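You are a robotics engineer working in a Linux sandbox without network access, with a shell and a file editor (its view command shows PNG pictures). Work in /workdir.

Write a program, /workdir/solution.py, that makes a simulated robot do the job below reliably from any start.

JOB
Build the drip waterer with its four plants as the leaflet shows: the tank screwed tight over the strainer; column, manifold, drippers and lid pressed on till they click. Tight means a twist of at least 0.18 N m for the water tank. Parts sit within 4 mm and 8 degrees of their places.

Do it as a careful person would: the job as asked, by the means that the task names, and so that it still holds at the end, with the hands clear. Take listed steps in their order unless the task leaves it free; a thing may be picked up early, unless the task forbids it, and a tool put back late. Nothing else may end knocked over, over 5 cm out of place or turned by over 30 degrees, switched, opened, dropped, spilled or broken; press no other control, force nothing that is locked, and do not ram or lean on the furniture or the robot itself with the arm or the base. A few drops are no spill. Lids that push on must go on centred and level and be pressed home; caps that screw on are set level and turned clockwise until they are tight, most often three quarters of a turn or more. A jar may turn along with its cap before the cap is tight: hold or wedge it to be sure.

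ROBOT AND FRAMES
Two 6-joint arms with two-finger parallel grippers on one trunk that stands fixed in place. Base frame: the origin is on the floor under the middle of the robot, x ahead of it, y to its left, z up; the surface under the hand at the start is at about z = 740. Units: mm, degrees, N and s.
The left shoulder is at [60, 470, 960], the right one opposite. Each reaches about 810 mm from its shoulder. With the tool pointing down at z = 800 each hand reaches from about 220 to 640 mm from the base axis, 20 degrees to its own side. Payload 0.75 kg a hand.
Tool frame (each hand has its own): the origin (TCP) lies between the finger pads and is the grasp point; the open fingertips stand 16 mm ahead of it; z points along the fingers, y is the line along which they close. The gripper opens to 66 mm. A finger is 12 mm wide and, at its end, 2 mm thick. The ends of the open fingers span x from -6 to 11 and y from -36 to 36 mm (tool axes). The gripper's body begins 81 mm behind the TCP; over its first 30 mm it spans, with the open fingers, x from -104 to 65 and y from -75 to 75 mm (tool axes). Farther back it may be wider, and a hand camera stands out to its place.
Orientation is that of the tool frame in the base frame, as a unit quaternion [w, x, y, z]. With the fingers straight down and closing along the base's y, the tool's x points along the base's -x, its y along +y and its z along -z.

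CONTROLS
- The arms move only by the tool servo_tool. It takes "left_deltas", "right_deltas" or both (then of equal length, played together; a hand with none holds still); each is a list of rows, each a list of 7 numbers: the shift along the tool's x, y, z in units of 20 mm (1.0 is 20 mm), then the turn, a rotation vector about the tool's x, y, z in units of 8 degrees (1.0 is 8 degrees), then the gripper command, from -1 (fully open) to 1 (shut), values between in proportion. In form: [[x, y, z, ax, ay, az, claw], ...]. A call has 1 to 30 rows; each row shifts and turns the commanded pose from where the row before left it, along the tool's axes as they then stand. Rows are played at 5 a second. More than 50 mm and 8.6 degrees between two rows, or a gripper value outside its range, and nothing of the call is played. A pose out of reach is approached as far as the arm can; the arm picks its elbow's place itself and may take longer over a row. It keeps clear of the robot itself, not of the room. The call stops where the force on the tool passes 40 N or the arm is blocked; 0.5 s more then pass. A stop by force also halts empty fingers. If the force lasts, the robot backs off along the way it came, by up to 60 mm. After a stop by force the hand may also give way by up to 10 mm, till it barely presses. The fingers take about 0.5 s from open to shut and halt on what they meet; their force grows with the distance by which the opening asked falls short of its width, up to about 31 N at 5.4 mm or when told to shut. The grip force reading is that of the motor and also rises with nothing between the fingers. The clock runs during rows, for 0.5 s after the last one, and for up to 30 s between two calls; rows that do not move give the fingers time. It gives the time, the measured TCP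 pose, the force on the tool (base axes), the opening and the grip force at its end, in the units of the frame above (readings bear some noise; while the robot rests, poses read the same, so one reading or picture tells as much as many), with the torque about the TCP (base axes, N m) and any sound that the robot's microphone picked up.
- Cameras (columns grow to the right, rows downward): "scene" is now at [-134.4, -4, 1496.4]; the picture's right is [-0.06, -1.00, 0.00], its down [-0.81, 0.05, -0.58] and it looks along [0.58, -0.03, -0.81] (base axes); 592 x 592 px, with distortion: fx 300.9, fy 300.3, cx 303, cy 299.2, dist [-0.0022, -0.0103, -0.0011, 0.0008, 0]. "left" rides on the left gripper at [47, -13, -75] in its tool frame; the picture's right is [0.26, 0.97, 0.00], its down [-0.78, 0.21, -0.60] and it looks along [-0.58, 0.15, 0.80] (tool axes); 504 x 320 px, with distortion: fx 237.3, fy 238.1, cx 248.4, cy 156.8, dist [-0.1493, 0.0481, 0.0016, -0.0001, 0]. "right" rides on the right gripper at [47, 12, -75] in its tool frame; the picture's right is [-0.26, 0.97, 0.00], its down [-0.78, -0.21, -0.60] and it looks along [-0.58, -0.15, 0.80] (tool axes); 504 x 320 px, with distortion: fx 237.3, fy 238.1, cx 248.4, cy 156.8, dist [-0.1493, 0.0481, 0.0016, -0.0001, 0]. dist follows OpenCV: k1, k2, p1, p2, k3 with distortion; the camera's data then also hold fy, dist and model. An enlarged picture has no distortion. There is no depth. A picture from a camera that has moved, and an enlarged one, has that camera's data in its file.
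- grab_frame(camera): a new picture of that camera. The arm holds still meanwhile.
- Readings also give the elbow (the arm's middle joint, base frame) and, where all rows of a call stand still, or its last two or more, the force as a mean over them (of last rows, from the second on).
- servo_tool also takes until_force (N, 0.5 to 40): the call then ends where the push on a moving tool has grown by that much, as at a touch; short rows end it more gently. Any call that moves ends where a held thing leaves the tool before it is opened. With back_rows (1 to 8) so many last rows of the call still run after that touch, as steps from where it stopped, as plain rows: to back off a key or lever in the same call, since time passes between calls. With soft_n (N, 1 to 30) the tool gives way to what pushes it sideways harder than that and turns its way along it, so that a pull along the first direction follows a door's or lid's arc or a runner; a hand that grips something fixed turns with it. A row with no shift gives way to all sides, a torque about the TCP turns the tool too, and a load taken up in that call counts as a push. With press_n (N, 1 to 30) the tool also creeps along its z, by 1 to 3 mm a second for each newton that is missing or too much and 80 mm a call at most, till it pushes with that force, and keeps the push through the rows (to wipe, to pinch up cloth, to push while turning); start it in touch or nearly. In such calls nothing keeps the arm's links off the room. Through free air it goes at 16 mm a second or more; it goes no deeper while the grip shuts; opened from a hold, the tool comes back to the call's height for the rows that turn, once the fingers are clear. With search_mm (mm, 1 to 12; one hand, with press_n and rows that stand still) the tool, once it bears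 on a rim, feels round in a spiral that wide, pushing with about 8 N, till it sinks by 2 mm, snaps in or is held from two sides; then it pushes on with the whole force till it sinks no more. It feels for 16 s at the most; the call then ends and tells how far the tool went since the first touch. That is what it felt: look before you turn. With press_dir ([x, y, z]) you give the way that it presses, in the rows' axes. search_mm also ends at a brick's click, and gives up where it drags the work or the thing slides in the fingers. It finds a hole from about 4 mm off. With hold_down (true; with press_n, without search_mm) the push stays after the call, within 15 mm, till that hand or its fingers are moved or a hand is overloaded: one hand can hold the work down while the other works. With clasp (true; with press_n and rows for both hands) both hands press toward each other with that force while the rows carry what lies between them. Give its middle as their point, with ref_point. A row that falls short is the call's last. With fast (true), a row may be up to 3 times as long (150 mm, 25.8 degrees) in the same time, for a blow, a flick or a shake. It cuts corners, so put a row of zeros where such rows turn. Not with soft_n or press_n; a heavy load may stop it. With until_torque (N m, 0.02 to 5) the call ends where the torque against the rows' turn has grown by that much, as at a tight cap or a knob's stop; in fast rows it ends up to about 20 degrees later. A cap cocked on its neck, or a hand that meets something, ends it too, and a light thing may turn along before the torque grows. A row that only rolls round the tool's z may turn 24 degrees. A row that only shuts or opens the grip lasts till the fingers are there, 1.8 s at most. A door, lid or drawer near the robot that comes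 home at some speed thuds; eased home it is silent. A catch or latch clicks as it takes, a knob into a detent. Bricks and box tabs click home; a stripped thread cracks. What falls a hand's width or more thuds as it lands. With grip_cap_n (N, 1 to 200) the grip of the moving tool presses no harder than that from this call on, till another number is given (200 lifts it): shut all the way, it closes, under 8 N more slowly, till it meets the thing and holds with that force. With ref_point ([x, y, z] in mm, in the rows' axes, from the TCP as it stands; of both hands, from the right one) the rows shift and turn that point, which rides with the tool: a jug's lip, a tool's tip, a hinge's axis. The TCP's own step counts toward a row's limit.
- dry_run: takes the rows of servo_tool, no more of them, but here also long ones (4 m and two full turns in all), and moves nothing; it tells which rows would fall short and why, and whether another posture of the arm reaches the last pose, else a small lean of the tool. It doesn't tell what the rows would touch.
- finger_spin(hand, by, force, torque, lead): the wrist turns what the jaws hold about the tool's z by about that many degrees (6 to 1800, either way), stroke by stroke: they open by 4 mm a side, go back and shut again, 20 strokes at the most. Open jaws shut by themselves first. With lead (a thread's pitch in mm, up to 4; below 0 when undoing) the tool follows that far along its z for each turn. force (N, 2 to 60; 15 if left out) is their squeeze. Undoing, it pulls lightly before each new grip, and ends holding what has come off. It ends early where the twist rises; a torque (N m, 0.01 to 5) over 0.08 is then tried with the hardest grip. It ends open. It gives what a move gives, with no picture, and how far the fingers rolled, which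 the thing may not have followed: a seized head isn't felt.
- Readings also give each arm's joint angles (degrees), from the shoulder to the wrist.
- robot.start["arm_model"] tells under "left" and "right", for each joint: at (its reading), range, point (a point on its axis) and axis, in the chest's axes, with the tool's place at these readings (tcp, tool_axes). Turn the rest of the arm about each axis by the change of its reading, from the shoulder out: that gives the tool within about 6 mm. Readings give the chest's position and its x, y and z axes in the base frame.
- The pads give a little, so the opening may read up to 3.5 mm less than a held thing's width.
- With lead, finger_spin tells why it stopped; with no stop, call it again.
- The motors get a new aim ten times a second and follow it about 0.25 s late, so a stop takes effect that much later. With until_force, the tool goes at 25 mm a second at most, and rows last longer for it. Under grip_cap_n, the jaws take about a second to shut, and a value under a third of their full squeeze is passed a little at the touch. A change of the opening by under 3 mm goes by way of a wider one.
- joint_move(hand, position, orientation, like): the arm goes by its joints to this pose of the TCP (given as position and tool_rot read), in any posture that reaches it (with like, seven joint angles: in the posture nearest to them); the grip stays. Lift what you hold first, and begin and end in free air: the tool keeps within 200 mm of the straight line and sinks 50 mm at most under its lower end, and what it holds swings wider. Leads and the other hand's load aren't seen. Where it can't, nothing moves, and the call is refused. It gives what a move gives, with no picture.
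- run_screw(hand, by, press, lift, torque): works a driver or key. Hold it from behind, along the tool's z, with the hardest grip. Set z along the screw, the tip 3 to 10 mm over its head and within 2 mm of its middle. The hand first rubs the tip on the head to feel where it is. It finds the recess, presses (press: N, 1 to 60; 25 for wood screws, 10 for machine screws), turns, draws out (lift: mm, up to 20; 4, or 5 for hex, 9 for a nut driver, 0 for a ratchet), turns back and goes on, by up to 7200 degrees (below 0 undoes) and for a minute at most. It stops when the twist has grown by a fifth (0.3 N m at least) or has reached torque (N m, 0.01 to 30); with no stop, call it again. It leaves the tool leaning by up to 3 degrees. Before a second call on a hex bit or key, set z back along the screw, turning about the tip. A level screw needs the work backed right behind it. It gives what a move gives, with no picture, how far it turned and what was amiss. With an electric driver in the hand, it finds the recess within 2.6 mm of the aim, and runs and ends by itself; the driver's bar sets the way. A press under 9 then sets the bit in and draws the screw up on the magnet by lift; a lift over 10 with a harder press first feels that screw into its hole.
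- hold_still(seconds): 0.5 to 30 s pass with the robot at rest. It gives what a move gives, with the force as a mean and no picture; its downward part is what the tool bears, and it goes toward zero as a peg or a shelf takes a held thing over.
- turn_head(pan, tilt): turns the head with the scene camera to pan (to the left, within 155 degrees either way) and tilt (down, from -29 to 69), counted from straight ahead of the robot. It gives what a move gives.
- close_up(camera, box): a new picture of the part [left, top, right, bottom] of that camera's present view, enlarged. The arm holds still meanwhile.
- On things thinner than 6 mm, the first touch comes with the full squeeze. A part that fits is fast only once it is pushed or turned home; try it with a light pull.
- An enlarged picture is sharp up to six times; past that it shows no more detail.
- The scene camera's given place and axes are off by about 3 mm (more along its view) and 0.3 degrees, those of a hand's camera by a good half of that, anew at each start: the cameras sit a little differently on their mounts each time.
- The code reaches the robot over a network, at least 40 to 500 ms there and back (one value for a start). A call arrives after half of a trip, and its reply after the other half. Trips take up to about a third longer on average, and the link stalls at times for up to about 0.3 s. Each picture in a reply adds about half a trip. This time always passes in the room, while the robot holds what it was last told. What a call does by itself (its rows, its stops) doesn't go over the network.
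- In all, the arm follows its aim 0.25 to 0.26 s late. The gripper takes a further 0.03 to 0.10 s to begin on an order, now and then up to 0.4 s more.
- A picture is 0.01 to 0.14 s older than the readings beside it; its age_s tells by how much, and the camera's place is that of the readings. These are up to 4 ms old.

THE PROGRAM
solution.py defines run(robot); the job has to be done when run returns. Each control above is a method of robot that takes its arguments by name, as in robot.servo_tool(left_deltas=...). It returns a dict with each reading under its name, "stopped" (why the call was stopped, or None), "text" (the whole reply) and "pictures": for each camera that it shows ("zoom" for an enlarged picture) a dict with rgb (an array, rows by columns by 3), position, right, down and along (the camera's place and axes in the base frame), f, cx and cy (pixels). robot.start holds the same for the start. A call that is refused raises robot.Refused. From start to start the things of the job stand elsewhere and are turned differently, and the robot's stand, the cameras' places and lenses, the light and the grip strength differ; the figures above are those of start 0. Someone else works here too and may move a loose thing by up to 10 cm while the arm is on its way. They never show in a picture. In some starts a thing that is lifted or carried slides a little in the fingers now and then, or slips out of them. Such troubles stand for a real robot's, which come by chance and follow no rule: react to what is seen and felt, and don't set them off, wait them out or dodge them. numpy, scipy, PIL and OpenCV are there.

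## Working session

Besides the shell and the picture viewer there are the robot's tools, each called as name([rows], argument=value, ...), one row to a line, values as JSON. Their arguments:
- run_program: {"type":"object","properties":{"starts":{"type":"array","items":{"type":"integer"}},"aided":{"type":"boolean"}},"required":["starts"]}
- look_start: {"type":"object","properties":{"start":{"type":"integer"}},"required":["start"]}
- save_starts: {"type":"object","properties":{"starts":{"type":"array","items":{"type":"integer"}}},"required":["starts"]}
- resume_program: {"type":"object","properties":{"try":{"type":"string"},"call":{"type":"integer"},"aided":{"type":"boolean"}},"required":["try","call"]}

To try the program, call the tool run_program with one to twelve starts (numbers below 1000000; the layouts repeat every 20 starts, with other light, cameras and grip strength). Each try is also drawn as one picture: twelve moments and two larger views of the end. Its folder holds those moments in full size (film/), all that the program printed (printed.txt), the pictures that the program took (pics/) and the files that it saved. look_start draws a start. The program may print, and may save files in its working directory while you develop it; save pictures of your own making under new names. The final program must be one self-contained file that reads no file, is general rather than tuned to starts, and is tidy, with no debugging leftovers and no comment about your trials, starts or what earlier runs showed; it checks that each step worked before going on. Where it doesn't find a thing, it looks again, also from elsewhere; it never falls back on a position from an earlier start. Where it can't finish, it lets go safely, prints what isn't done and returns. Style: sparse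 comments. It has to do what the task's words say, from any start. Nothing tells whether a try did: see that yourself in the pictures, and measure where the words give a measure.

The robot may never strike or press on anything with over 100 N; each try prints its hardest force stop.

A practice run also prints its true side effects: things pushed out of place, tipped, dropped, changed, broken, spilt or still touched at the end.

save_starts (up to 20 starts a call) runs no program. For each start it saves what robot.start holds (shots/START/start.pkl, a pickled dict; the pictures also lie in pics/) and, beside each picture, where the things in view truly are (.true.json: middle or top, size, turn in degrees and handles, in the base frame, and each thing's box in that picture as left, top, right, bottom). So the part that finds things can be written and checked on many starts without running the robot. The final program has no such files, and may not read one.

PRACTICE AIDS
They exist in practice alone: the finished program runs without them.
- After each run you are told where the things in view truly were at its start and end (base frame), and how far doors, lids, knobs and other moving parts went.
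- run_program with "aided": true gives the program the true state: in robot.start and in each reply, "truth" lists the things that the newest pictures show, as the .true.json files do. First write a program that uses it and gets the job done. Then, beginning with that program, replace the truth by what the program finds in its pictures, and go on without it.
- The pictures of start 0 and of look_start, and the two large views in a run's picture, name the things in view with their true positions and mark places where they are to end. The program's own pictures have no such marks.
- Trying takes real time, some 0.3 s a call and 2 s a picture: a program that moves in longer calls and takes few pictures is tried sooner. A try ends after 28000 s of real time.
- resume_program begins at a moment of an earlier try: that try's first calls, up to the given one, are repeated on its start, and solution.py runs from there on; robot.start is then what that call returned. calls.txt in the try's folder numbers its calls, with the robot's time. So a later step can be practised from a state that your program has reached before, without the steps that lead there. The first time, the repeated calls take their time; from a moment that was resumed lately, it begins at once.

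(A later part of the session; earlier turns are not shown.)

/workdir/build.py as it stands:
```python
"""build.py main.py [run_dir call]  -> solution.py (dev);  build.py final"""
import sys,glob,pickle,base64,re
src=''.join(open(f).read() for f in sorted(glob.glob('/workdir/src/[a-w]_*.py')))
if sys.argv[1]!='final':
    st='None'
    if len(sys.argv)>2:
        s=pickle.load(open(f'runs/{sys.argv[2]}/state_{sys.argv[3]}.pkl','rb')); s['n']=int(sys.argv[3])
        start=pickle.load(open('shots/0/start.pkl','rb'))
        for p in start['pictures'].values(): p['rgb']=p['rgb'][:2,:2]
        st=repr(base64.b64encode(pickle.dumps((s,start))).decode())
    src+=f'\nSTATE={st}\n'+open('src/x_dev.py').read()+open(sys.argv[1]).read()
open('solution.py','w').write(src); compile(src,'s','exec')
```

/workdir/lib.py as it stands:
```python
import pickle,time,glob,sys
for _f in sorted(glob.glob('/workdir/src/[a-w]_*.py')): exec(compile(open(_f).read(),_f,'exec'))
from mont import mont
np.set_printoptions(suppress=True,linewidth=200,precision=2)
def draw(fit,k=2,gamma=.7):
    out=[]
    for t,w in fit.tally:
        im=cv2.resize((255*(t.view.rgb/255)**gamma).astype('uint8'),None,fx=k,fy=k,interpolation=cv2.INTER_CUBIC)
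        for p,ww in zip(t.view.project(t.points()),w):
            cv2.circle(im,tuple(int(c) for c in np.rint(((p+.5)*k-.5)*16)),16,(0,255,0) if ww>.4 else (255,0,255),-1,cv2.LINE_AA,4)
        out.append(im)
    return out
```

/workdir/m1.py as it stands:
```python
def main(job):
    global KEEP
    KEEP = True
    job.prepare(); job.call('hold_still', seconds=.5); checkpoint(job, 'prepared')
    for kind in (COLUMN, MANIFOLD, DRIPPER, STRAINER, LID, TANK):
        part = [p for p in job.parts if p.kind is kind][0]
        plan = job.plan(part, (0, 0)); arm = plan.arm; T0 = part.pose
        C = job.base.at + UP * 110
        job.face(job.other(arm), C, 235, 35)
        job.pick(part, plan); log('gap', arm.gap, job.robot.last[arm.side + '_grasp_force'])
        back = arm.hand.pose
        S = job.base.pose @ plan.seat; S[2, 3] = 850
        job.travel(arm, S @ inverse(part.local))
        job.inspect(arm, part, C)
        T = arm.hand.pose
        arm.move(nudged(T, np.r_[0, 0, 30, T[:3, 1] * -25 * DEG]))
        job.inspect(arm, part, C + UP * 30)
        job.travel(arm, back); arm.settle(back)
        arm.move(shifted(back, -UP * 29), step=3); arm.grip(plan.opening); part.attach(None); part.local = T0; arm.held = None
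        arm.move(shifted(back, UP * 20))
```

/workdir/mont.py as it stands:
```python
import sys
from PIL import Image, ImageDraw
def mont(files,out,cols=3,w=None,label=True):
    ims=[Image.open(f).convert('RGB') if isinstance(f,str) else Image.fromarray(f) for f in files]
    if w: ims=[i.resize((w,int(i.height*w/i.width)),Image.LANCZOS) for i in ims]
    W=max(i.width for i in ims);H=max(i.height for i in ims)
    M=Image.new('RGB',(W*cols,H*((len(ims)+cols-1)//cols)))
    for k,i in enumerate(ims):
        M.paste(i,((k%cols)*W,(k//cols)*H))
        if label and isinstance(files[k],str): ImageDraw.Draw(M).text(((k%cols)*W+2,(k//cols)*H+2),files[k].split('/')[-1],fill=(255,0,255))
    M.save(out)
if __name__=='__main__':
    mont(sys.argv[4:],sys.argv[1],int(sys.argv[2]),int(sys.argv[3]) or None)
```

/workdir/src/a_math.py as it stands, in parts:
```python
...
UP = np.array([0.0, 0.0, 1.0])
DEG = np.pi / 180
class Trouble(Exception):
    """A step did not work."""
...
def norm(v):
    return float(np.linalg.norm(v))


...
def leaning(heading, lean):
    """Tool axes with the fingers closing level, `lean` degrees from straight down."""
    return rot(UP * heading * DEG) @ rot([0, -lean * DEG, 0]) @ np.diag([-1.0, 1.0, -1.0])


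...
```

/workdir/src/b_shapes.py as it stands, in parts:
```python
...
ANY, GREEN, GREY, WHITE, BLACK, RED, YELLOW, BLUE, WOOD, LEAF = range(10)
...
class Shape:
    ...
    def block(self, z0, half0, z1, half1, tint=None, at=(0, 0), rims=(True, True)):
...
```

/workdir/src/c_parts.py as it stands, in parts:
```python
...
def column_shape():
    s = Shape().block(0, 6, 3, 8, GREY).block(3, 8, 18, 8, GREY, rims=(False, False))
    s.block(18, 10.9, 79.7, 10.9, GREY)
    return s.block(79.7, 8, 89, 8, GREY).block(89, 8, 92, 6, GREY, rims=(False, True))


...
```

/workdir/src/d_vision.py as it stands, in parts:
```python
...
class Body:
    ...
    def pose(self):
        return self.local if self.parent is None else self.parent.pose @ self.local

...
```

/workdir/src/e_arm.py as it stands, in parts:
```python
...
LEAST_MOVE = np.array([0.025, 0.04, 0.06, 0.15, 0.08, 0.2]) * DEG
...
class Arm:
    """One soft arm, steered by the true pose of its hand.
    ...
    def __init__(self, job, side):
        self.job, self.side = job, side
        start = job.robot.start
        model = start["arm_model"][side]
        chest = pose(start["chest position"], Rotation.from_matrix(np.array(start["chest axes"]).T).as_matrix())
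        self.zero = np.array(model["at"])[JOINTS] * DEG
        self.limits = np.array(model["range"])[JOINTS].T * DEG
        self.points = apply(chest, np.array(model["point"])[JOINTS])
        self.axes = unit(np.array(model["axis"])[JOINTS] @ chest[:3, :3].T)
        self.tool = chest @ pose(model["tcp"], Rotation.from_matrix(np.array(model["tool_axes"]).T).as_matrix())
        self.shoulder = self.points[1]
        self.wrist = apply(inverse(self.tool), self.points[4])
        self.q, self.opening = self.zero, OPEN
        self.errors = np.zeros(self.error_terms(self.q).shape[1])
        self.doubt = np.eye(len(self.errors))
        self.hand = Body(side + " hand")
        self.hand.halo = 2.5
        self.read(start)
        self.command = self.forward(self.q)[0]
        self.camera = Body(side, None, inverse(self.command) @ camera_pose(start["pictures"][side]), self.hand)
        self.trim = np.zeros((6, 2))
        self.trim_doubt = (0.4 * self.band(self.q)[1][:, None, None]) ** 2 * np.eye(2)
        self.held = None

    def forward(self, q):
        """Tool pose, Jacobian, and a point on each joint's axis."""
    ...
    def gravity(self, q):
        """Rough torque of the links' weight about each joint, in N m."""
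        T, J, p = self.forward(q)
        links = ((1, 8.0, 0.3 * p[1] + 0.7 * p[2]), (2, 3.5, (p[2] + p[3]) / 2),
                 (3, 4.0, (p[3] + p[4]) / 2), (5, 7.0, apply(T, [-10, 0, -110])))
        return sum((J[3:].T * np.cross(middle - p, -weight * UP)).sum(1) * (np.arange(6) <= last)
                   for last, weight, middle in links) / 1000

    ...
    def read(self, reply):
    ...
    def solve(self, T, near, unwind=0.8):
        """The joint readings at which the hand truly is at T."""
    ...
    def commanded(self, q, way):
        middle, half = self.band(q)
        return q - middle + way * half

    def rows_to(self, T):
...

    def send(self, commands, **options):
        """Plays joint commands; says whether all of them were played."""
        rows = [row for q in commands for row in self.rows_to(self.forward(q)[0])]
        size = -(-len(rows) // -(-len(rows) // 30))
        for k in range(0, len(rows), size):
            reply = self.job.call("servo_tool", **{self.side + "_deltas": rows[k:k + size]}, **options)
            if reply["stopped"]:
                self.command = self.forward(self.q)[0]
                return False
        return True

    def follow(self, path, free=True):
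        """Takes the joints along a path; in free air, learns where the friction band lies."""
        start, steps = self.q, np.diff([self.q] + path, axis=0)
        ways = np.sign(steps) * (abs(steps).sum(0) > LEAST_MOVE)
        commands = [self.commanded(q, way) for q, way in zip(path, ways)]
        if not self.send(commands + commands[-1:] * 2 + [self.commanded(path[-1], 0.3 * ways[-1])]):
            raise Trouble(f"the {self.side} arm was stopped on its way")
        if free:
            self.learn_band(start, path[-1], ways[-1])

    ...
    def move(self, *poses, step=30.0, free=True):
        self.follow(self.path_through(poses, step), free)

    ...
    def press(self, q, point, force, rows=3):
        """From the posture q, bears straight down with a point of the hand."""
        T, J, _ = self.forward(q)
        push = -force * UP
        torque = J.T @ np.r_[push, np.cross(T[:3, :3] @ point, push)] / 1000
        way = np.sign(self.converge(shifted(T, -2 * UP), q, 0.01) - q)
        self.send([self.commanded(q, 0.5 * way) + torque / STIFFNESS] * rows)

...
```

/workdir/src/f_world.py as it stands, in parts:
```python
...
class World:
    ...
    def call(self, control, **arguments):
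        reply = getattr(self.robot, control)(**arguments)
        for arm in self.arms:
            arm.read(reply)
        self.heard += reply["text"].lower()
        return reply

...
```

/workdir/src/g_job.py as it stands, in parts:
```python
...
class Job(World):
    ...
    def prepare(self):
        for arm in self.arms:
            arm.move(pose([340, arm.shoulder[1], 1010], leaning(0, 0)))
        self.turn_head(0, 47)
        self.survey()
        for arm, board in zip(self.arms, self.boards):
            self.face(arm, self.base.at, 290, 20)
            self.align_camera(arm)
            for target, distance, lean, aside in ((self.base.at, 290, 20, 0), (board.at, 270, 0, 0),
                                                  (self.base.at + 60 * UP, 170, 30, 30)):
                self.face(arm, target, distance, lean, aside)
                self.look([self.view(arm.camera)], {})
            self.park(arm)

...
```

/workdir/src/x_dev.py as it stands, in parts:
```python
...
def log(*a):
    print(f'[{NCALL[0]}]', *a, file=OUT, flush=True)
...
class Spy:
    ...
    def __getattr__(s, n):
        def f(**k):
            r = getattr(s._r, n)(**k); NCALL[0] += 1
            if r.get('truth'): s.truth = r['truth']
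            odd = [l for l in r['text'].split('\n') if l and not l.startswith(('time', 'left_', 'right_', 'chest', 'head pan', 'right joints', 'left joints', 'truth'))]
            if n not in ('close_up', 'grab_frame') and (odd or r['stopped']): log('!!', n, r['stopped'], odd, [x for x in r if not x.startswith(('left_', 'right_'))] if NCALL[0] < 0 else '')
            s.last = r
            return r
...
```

View /workdir/runs/008_start0/fit009.jpg

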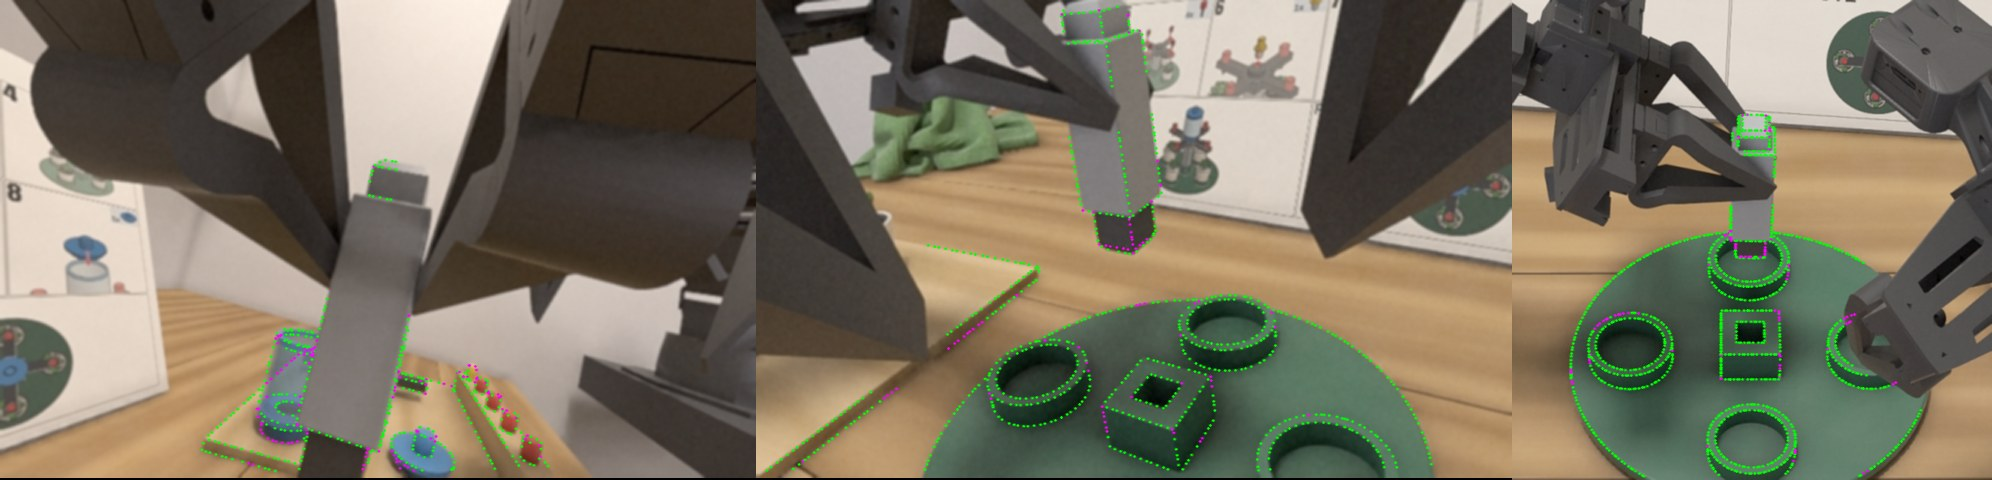

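```bash
cd /workdir && python - <<'E'
s=open('src/e_arm.py').read()
a=s.index('    def send(self'); b=s.index('    def follow(self')
s=s[:a]+'''    def play(self, commands):
        rows = [row for q in commands for row in self.rows_to(self.forward(q)[0])]
        size = -(-len(rows) // -(-len(rows) // 30))
        for k in range(0, len(rows), size):
            reply = self.job.call("servo_tool", **{self.side + "_deltas": rows[k:k + size]})
            if reply["stopped"] or "out of reach" in reply["text"]:
                self.command = self.forward(self.q)[0]
                self.jump(self.commanded(self.q, 0))
                raise Trouble(f"the {self.side} arm was stopped on its way")

    def jump(self, q):
        """Goes to q by the joints, if the robot agrees."""
        T = self.forward(q)[0]
        try:
            reply = self.job.call("joint_move", hand=self.side, position=T[:3, 3].tolist(),
                                  orientation=np.roll(Rotation.from_matrix(T[:3, :3]).as_quat(), 1).tolist(),
                                  like=np.insert(q / DEG, 2, 0).tolist())
        except self.job.robot.Refused:
            return False
        self.command = self.forward(self.q)[0] if reply["stopped"] else T
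        if reply["stopped"]:
            raise Trouble(f"the {self.side} arm was stopped on its way")
        return True

    def send(self, commands):
        """Plays joint commands as rows, but by the joints where the wrist is nearly straight."""
        bends = np.array([self.q[4]] + [q[4] for q in commands]) / DEG
        straight = (np.minimum(bends[:-1], bends[1:]) < 9) & (np.maximum(bends[:-1], bends[1:]) > -9)
        for by_joints, group in groupby(zip(straight, commands), lambda pair: pair[0]):
            rest = [q for _, q in group]
            while by_joints and rest:
                n = max(k for k in range(1, len(rest) + 1) if k == 1 or self.bulge(rest[:k]) < 7)
                if not self.jump(rest[n - 1]):
                    break
                rest = rest[n:]
            if rest:
                self.play(rest)

    def bulge(self, path):
        """How far the TCP would stray from a path if the joints went straight to its end."""
        line = np.array([self.forward(q)[0][:3, 3] for q in np.linspace(self.commanded(self.q, 0), path[-1], 50)])
        return max(np.linalg.norm(line - self.forward(q)[0][:3, 3], axis=1).min() for q in path)

'''+s[b:]
s=s.replace('''        if not self.send(commands + commands[-1:] * 2 + [self.commanded(path[-1], 0.3 * ways[-1])]):
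            raise Trouble(f"the {self.side} arm was stopped on its way")
''','''        self.send(path, commands, commands[-1:] * 2 + [self.commanded(path[-1], 0.3 * ways[-1])])
''')
a=s.index('    def send(self'); b=s.index('    def bulge(self')
s=s[:a]+'''    def send(self, path, commands, ending):
        """Plays commands as rows, but by the joints where the wrist is nearly straight."""
        bends = np.array([q[4] for q in [self.q] + path]) / DEG
        straight = (np.minimum(bends[:-1], bends[1:]) < 8) & (np.maximum(bends[:-1], bends[1:]) > -8)
        done = 0
        while straight[done:].any():
            first = done + np.argmax(straight[done:])
            self.play(commands[done:first])
            done = last = first
            while straight[last + 1:last + 2].any() and self.bulge(path[first:last + 2]) < 8:
                last += 1
            if not self.jump(commands[last]):
                break
            done = last + 1
        self.play(commands[done:] + ending)

'''+s[b:]
s=s.replace('np.linspace(self.commanded(self.q, 0), path[-1], 50)','np.linspace(self.q, path[-1], 50)')
s=s.replace('''        size = -(-len(rows) // -(-len(rows) // 30))
        for k in range(0, len(rows), size):
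            reply = self.job.call("servo_tool", **{self.side + "_deltas": rows[k:k + size]})''','''        for k in range(0, len(rows), 30):
            reply = self.job.call("servo_tool", **{self.side + "_deltas": rows[k:k + 30]})''')
s=s.replace('self.send([self.commanded(','self.play([self.commanded(').replace('self.hand.halo = 2.5','self.hand.halo = 0.5')
open('src/e_arm.py','w').write(s)
s=open('src/g_job.py').read()
s=s.replace('''            arm.move(pose([340, arm.shoulder[1], 1010], leaning(0, 0)))
''','''            arm.move(pose([340, arm.shoulder[1], 1010], leaning(0, 0)), free=False)
            arm.jump(arm.commanded(arm.q, 0))
''')
open('src/g_job.py','w').write(s)
s=open('src/c_parts.py').read()
s=s.replace('block(0, 6, 3, 8, GREY).block(3, 8, 18, 8, GREY,','block(0, 6, 3, 8, BLACK).block(3, 8, 18, 8, BLACK,')
open('src/c_parts.py','w').write(s)
s=open('src/x_dev.py').read()
s=s.replace('''            r = getattr(s._r, n)(**k); NCALL[0] += 1
''','''            try: r = getattr(s._r, n)(**k)
            except s.Refused as e: log('REFUSED', n, e); raise
            NCALL[0] += 1
            if n == 'joint_move': log('  jump', r['time'], (np.array(r[k['hand'] + '_joint angles']) - k['like']).round(2), np.round(k['like']))
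''')
open('src/x_dev.py','w').write(s)
s=open('m1.py').read()
s=s.replace('C, 235, 35','C, 270, 40').replace('T[:3, 1] * -25 * DEG','T[:3, 0] * 0 + UP * 20 * DEG')
open('m1.py','w').write(s)
E
python build.py m1.py; head -5 runs/008_start0/calls.txt | cut -c1-200; sed -n '30,33p' runs/008_start0/calls.txt | cut -c1-100
```

```text
1 4.7 s servo_tool
2 8.1 s servo_tool
3 9.4 s turn_head
4 10.7 s hold_still
5 10.9 s grab_frame
30 68.6 s servo_tool
31 69.8 s hold_still
32 75.0 s servo_tool
33 80.5 s servo_tool
```

run_program(starts=[0])

```text
start 0: the program ran to its end; ended at 280 s after 150 calls; force stops 0; side effects: drip sieve is still touched; picture: runs/009_start0/film.png
truly, at the start (base frame, mm): potted jade plant middle [479.0, 347.0, 783.0], turned -89.0 degrees; potted jade plant middle [480.0, 267.0, 783.0], turned -89.0 degrees; potted jade plant middle [579.0, 348.0, 783.0], turned -89.0 degrees; potted jade plant middle [580.0, 268.0, 783.0], turned -89.0 degrees; yellow strainer middle [411.0, -424.0, 778.0], turned -84.0 degrees; square column middle [531.0, 192.0, 797.0], turned -89.0 degrees; cross manifold middle [558.0, -348.0, 768.0], turned -84.0 degrees; red dripper middle [390.0, -225.0, 772.0], turned -84.0 degrees; red dripper middle [395.0, -275.0, 772.0], turned -84.0 degrees; red dripper middle [400.0, -324.0, 772.0], turned -84.0 degrees; red dripper middle [405.0, -374.0, 772.0], turned -84.0 degrees; water tank middle [599.0, -203.0, 789.0], turned -84.0 degrees; tank lid middle [479.0, -216.0, 763.0], turned -84.0 degrees; waterer parts board middle [510.0, -313.0, 758.0], turned -84.0 degrees; waterer base middle [525.0, -15.0, 757.0], turned -90.0 degrees; waterer pot board middle [530.0, 267.0, 754.0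], turned -89.0 degrees
truly, at the end (base frame, mm): potted jade plant middle [479.0, 347.0, 783.0], turned -89.0 degrees; potted jade plant middle [467.0, 200.0, 783.0], turned -95.0 degrees; potted jade plant middle [579.0, 348.0, 783.0], turned -89.0 degrees; potted jade plant middle [580.0, 268.0, 783.0], turned -89.0 degrees; yellow strainer middle [488.0, -138.0, 861.0], turned -33.0 degrees; square column middle [532.0, 191.0, 797.0], turned -89.0 degrees; cross manifold middle [558.0, -345.0, 768.0], turned -80.0 degrees; red dripper middle [390.0, -225.0, 772.0], turned -84.0 degrees; red dripper middle [395.0, -274.0, 772.0], turned -85.0 degrees; red dripper middle [400.0, -324.0, 772.0], turned -84.0 degrees; red dripper middle [406.0, -374.0, 772.0], turned -84.0 degrees; water tank middle [599.0, -203.0, 789.0], turned -84.0 degrees; tank lid middle [480.0, -215.0, 763.0], turned -84.0 degrees; waterer base middle [525.0, -15.0, 757.0], turned -90.0 degrees; waterer parts board middle [510.0, -313.0, 758.0], turned -84.0 degrees; waterer pot board middle [530.0, 267.0, 754.0], turned -89.0 degrees
  try: return _follow(self, path, *a, **k)
                ~~~~~~~^^^^^^^^^^^^^^^^^^^^^
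  File "solution.py", line 828, in follow
    self.send(path, commands, commands[-1:] * 2 + [self.commanded(path[-1], 0.3 * ways[-1])])
    ~~~~~~~~~^^^^^^^^^^^^^^^^^^^^^^^^^^^^^^^^^^^^^^^^^^^^^^^^^^^^^^^^^^^^^^^^^^^^^^^^^^^^^^^^
  File "solution.py", line 816, in send
    self.play(commands[done:] + ending)
    ~~~~~~~~~^^^^^^^^^^^^^^^^^^^^^^^^^^
  File "solution.py", line 786, in play
    raise Trouble(f"the {self.side} arm was stopped on its way")
<run_path>.Trouble: the right arm was stopped on its way
```

```bash
cd /workdir && grep -v "mv [lr] [123] " runs/009_start0/log.txt | grep -v FIT | sed 's/  */ /g; s/\[ /[/g' | cut -c1-230 | sed -n '1,200p' | grep -v '^ ' | tail -82
```

```text
[1] mv l 17 [338.4 470.2 1009.3] err [-1.6 0.2 -0.7][-0.8 0.2 -0.2] q [-1. -14. 115. 1. 79. -1.] F [-2. -0. -0.] gap 66.1
[2] jump 5.6 [0.01 0.28 0. 0.1 -0. -0.04 0.01] [-1. -14. 0. 115. 1. 79. -1.]
[3] mv r 10 [340.3 -470.5 1010.2] err [0.3 -0.5 0.2][0.4 -0.1 0.1] q [-0. -14. 115. 0. 79. -1.] F [4. -1. -1.] gap 66.1
[4] jump 9.9 [-0.03 0.21 0. 0.15 0.02 0.05 0. ] [-0. -14. 0. 115. 0. 79. -1.]
[11] mv l 19 [399.4 78.9 860.3] err [-3. 2.3 -9.8][1. 0.8 -0.3] q [49. 28. 92. -2. 42. 4.] F [-5. 4. -1.] gap 66.1
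[17] mv l 10 [441.5 280.7 889.6] err [-1. 0.4 -6.8][0.2 0.5 -0.1] q [27. 19. 97. 1. 63. 3.] F [1. -2. -4.] gap 66.1
[19] mv l 15 [459.5 -2.9 837.7] err [-0.7 2.5 -5.3][0.5 0.2 0.3] q [56. 46. 65. -26. 47. 54.] F [-6. 11. -2.] gap 66.1
[21] mv l 24 [339.7 471.8 1012.4] err [-0.3 1.8 2.4][-0.1 -0.1 0.2] q [-0. -15. 115. 1. 78. -0.] F [5. 1. 0.] gap 66.1
[22] mv r 18 [399. -105.3 861.8] err [-1.8 -3.6 -8.5][-0.9 0.6 0. ] q [48. 24. 97. -2. 39. 4.] F [-8. -9. -1.] gap 66.1
[28] mv r 10 [419.3 -318.8 891.1] err [-1.2 -0.4 -4.8][-0.3 0.6 0.3] q [23. 13. 106. -0. 60. 2.] F [-0. 0. -5.] gap 65.8
[30] mv r 15 [495. -77.3 837.3] err [-2.6 -1. -4.1][-0.2 0.5 0.4] q [36. 40. 78. 29. 41. -59.] F [-12. -7. 0.] gap 65.8
[32] mv r 22 [341.4 -471.2 1011.1] err [1.4 -1.1 1.1][-0.1 -0.3 0. ] q [-0. -15. 115. 0. 78. -2.] F [4. 2. -3.] gap 65.8
[33] CHECKPOINT prepared
[33] PLAN column left ['[530. 193. 816.] head 2 lean 60 str 412 cost 0.5', '[526. -12. 821.] head -90 lean 60 str 561 cost 2.5'] 0.1s wall 50
[34] mv r 17 [390.9 -114.6 914.4] err [1.1 -0.6 1.4][0.2 0.1 -0.3] q [48. 10. 116. -11. 13. 12.] F [-3. -5. 0.] gap 65.8
[36] jump 80.7 [-0.33 0.05 0. -0.12 -0.01 0.63 -0.1 ] [34. 0. 0. 133. 86. -20. -61.]
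[37] mv l 18 [512.7 192.5 880.8] err [0.1 -0.3 0.8][0. 0.2 -0. ] q [46. 27. 110. 83. -41. -52.] F [-5. 8. 1.] gap 36.0
[40] mv l 9 [528.8 193. 822.7] err [-1. -0.3 0.7][-0.1 -0.1 0. ] q [44. 37. 107. 73. -42. -41.] F [-7. 6. 4.] gap 36.0
[45] mv l 13 [529.9 192.2 844.7] err [0.4 -0.6 -1. ][-0.3 -0.1 0. ] q [44. 33. 107. 76. -41. -45.] F [6. -8. -5.] gap 21.0
[45] gap 21.0 31.0
[47] jump 102.8 [0.32 0.38 0. 0.86 1.28 -0.52 -1.47] [36. 30. 0. 92. 78. 14. -87.]
[48] mv l 22 [525.2 -11.3 910.2] err [-0.7 0.8 -4.6][0.5 0.6 0. ] q [34. 51. 56. 65. 52. -89.] F [-14. 9. 0.] gap 21.0
[52] mv l 5 [524.6 -11. 933.8] err [0. 0.8 -5.9][0.1 0.2 0.2] q [38. 40. 73. 68. 29. -82.] F [15. -10. -4.] gap 21.0
[57] jump 114.5 [-0.2 2.73 0. -0.28 0.41 0.63 -0.67] [42. 23. 0. 100. 74. -12. -67.]
[58] mv l 18 [531.6 190.6 847.6] err [1.7 -1.6 2.9][-0.5 -0.2 -0. ] q [44. 33. 107. 76. -41. -45.] F [1. 0. 1.] gap 21.0
[63] mv l 12 [530. 192.1 816.2] err [0.1 -0.1 0.5][0. 0. -0.1] q [44. 38. 107. 72. -42. -39.] F [-6. 6. 1.] gap 21.0
[65] PLAN manifold right ['[557. -349. 795.] head 36 lean 45 str 385 cost 0.6', '[523. -16. 883.] head 30 lean 45 str 517 cost 0.2'] 0.5s wall 100
[67] jump 136.3 [-0.02 2.19 0. 0.68 10.9 0.02 -11.06] [44. 12. 0. 115. 11. 3. -4.]
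[68] jump 137.4 [-0.16 2.2 0. 0.8 0.38 -0.35 -0.35] [46. 11. 0. 113. 0. 8. 5.]
[69] mv l 14 [394.6 91. 915. ] err [0.3 1.7 0.1][0.1 -0.1 0.3] q [50. 13. 111. -8. 15. 12.] F [1. -1. -4.] gap 36.0
[71] jump 142.3 [0.23 0.08 0. 0.03 4.26 0.23 -3.89] [30. 10. 0. 126. -53. -6. 45.]
[72] jump 143.5 [0.37 -0.06 0. 0.6 -0.65 0.6 0.52] [25. 11. 0. 125. -65. -10. 53.]
[73] mv r 15 [544.3 -356.5 836.2] err [-0.9 1. -1.4][-0. 0.2 0.1] q [4. 24. 116. -88. -23. 63.] F [2. -1. 0.] gap 43.8
[76] mv r 6 [557.2 -348.1 801.7] err [0. 1.3 0.8][0.1 0.1 0.2] q [5. 31. 114. -76. -22. 51.] F [-4. -1. -1.] gap 43.8
[79] mv r 13 [557.2 -349.4 821.4] err [-0.5 -0.6 -3.9][0.1 0.4 -0.3] q [5. 28. 114. -84. -22. 60.] F [6. -0. -5.] gap 28.0
[79] gap 28.0 31.0
[81] jump 162.2 [-0.2 0.18 0. 1.13 -13.87 -0.58 13.74] [33. 23. 0. 105. -65. 2. 63.]
[82] jump 163.5 [-0.04 0.32 0. 0.96 -2.02 -0.01 2.28] [40. 28. 0. 96. -47. 11. 50.]
[83] mv r 20 [522.6 -16.9 892.1] err [-0.6 -1.3 -5. ][-0.5 0.4 -0.1] q [48. 39. 75. -30. 26. 40.] F [6. 8. 2.] gap 28.0
[87] mv r 9 [520.8 -17.7 915.6] err [-1.2 -1. -6.7][-0.4 0.4 0. ] q [43. 36. 76. 12. 25. -18.] F [4. 4. -4.] gap 28.0
[91] mv r 20 [556.2 -348.7 823.7] err [-0.9 0.7 2.3][0.1 -0.2 0.1] q [5. 27. 114. 96. 21. -121.] F [-7. -1. 1.] gap 27.6
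[95] mv r 13 [557.9 -347.3 795.7] err [0.7 2.1 3.3][0.1 -0.4 0.5] q [5. 32. 113. 106. 22. -132.] F [-6. -1. 1.] gap 27.6
[97] PLAN dripper right ['[394. -275. 798.] head 30 lean 40 str 259 cost 0.2', '[524. -16. 884.] head 40 lean 40 str 527 cost 0.2'] 1.0s wall 155
[99] jump 196.2 [-0.15 1.85 0. -0.15 1.45 0.63 -1.18] [27. 6. 0. 138. 16. -7. -21.]
[100] jump 197.4 [0.05 1.87 0. 0.09 1.81 -0.1 -1.44] [29. 4. 0. 142. 7. -9. -10.]
[101] mv r 16 [385.5 -278.6 849. ] err [2.4 3. 3.7][0.6 -0.8 0.3] q [31. 5. 144. 2. -10. -3.] F [6. 4. -1.] gap 28.7
[104] mv r 6 [392.3 -275.7 802.9] err [-1.7 -0.9 -0.8][-0.1 0.3 0.1] q [31. 15. 142. 2. -18. -3.] F [-3. -2. 2.] gap 28.7
[109] mv r 13 [394.3 -273.2 827.7] err [0.5 1.7 0.1][0.3 -0.1 -0. ] q [31. 10. 141. 4. -13. -4.] F [3. 5. -8.] gap 14.3
[109] gap 14.3 30.9
[111] jump 215.9 [0.1 1.82 0. 0.78 -0.75 -0.24 0.75] [31. 2. 0. 140. 8. -5. -9.]
[112] jump 217.4 [-0.23 -0.04 0. 0.9 -0.1 -0.01 0.28] [39. 17. 0. 114. -1. 8. 3.]
[113] mv r 15 [521.6 -17. 890.1] err [-2.2 -0.8 -6.9][-0.4 0.6 0.2] q [46. 40. 72. -7. 29. 9.] F [-7. -7. -1.] gap 14.3
[117] mv r 7 [518.9 -17.2 914.1] err [-2.4 -0.7 -6. ][-0.4 0.6 0.2] q [41. 39. 68. 21. 37. -33.] F [2. 2. 0.] gap 14.3
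[122] jump 230.2 [0.25 1.76 0. 0.03 0.49 -0.01 -0.3 ] [31. 2. 0. 140. 8. -6. -8.]
[123] jump 231.2 [-0.02 -0.12 0. -0.08 -0.17 0.37 0.19] [31. 7. 0. 141. 6. -9. -6.]
[124] mv r 15 [395. -272.5 828.5] err [0.7 0.7 0.8][0.2 -0.1 -0.2] q [31. 10. 141. 4. -12. -4.] F [1. 2. 1.] gap 14.3
[129] mv r 13 [395.2 -274.3 798.6] err [1. -1.1 -0.1][0.1 0.1 -0.4] q [31. 17. 141. 2. -19. -2.] F [-4. -5. -2.] gap 14.3
[132] jump 247.2 [0.05 1.87 0. 0.54 2.69 -0.04 -2.51] [31. 4. 0. 140. 6. -8. -6.]
[133] PLAN strainer right ['[409. -422. 800.] head -20 lean 45 str 238 cost 0.6', '[523. -17. 898.] head 40 lean 45 str 513 cost 0.0'] 0.6s wall 208
[134] jump 250.2 [0.14 1.79 0. -0.16 -1.27 0.4 0.84] [30. 4. 0. 142. 10. -9. -8.]
[135] mv r 11 [396.7 -415.2 847.6] err [1. 1.7 0.6][-0. -0.1 0.3] q [27. 5. 147. 79. -33. -42.] F [-2. -0. 2.] gap 25.5
[138] mv r 6 [409.7 -422.4 807.4] err [0.9 -0.8 1. ][0.1 -0. -0.1] q [25. 16. 146. 63. -35. -26.] F [-7. -2. 2.] gap 25.5
[139] mv r 4 [409.2 -421.6 801.7] err [0.4 0. 1.3][0. -0.2 -0.2] q [25. 17. 146. 62. -36. -23.] F [-2. -3. 4.] gap 25.5
[146] mv r 13 [409.4 -422.5 831.4] err [-0.1 -1.2 0.2][-0. -0.1 -0.2] q [25. 10. 146. 72. -33. -35.] F [-2. 1. -6.] gap 10.8
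[146] gap 10.8 31.0
[147] REFUSED joint_move it found no way there; nothing moved
[148] !! servo_tool None ["right hand out of reach, approached as far as the arm can: row 2 (row 2: the arm can't take that pose from this posture; short by 17.0 mm and 4.0 degrees)"] 
[149] jump 279.6 [0.01 0.96 0. 0.09 0.99 0.31 -0.9 ] [38. 20. 0. 111. 34. -1. -23.]
[149] mv r 23 [487.2 -142.6 884.5] err [-36. -126.5 -6.6][8.5 3.3 -10.4] q [38. 21. 111. 35. -1. -24.] F [3. -0. 1.] gap 10.8
[149] Traceback (most recent call last):
<run_path>.Trouble: the right arm was stopped on its way

[149] END wall 230 cpu 16
```

```bash
cd /workdir && cat > t9.py <<'E'
from lib import *
class R: pass
j=R(); j.robot=R(); j.robot.start=pickle.load(open('shots/0/start.pkl','rb'))
for d in sys.argv[1:]:
 C=pickle.load(open(d+'/calls.pkl','rb'))
 for side in ('left','right'):
  a=Arm(j,side); rows=[[] for _ in range(6)]
  for n,(s,q0,aim,q,trim) in enumerate(C[:-1]):
    if s!=side or n<2: continue
    way=np.sign(aim-q0); off=(q-a.commanded(aim,way))/DEG; g=a.gravity(q); learned=(a.trim!=trim).any(); a.trim=trim
    for k in range(6):
        if learned and abs(q-q0)[k]>.15*DEG and abs(aim-q0)[k]>LEAST_MOVE[k] and abs(off[k])<4: rows[k].append((1,g[k],-way[k],-way[k]*abs(g[k]),off[k]))
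  print(d,side)
  for k in range(6):
    A=np.array(rows[k]); w=np.ones(len(A))
    for _ in range(10):
        B=A[:,:4]*w[:,None]; x=np.linalg.solve(B.T@A[:,:4]+np.diag([1,.02,.01,.05]),B.T@A[:,4]); r=A[:,4]-A[:,:4]@x; w=1/(1+(r/.2)**2)**2
    print('  ',k,len(A),x.round(3),'res',round(1.48*np.median(abs(r)),2),'load',A[:,1].min().round(1),A[:,1].max().round(1))
E
python t9.py runs/009_start0; grep FIT runs/009_start0/log.txt | sed 's/  */ /g; s/\[ /[/g' | tail -8 | cut -c1-200; python mont.py v/a.png 1 1700 runs/009_start0/fit012.jpg runs/009_start0/fit015.jpg
```

```text
runs/009_start0 left
   0 10 [-0.04  0.    0.12  0.  ] res 0.05 load 0.0 0.0
   1 16 [0.02 0.2  0.46 0.09] res 0.11 load 3.1 9.1
   2 14 [ 0.    0.12  0.47 -0.05] res 0.15 load 2.4 3.7
   3 14 [-0.01  0.6   0.16 -0.14] res 0.12 load -0.5 0.3
   4 13 [0.02 0.26 0.18 0.13] res 0.08 load 0.0 0.5
   5 14 [-0.12 -0.    0.21 -0.  ] res 0.25 load -0.0 0.0
runs/009_start0 right
   0 22 [-0.02  0.    0.12  0.  ] res 0.12 load 0.0 0.0
   1 27 [0.04 0.19 0.74 0.06] res 0.11 load 3.1 8.4
   2 23 [ 0.08  0.08 -0.03  0.18] res 0.13 load 1.3 3.7
   3 24 [-0.05  0.6   0.15  0.01] res 0.35 load -0.2 0.2
   4 24 [ 0.03  0.36  0.27 -0.03] res 0.07 load -0.3 0.5
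   5 23 [-0.07  0.01  0.21  0.  ] res 0.38 load -0.0 0.0
[55] FIT10 0.4s left:0.68 right:0.85 scene:0.86 | column[0. 0. 0.][-0.4 -0.1 -0.2](0.78/132,0.83/178,0.74/201) base[0.1 0.1 0. ][0. 0. 0.](0.00/0,0.87/212,0.90/890) left hand[-0.8 0.1 -0.7][-0. 0. -0.
[75] FIT11 0.3s right:0.79 scene:0.77 | manifold[0.5 -0.3 -0.6][-0.1 -0.1 -0.1](0.74/366,0.76/701) right hand[1.2 1.2 0.4][0.3 0.1 0.1]
[86] FIT12 0.6s right:0.72 left:0.77 scene:0.86 | manifold[-0.3 0.1 0.5][-0.1 -0.2 -0. ](0.71/464,0.69/292,0.86/228) base[-0.1 -0.1 0. ][0. 0. -0.](0.89/79,0.85/450,0.88/828) left hand[-0.3 -0.1 0.2][
[90] FIT13 0.6s right:0.67 left:0.74 scene:0.86 | manifold[0.2 -0.1 -0.2][0. -0. -0.](0.70/464,0.70/288,0.83/420) base[0.1 0.1 0. ][0. 0. 0.](0.81/56,0.84/211,0.88/812) left hand[-0.1 0.1 -0. ][-0. -0
[103] FIT14 0.5s right:0.58 scene:0.53 | dripper[-0.2 0.3 -0.3][-0. -0. 0.](0.57/40,0.60/53) right hand[-0.9 -1.1 -0.8][-0.1 0.1 0.1]
[116] FIT15 0.5s right:0.71 left:0.75 scene:0.86 | dripper[0.2 -0.4 -0.8][0.8 0.8 -0.7](0.63/45,0.74/30,0.00/0) base[-0.1 -0. 0. ][0. 0. 0.](0.93/182,0.85/452,0.87/932) left hand[-0.2 0. 0.1][-0. 0. 0
[120] FIT16 0.5s right:0.70 left:0.70 scene:0.88 | dripper[0.4 0. -0.3][0. 0.3 -0. ](0.64/45,0.74/38,0.85/23) base[0.1 0. 0. ][0. 0. -0.](0.93/136,0.87/213,0.90/896) left hand[-0.3 0.1 -0.1][-0. -0. 0
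[137] FIT17 0.3s right:0.61 scene:0.41 | strainer[-0.2 0.1 0.1][-0. 0. 0.](0.74/72,0.88/13) right hand[1.4 -0.2 0.5][0.9 -0.1 -0.4]
```

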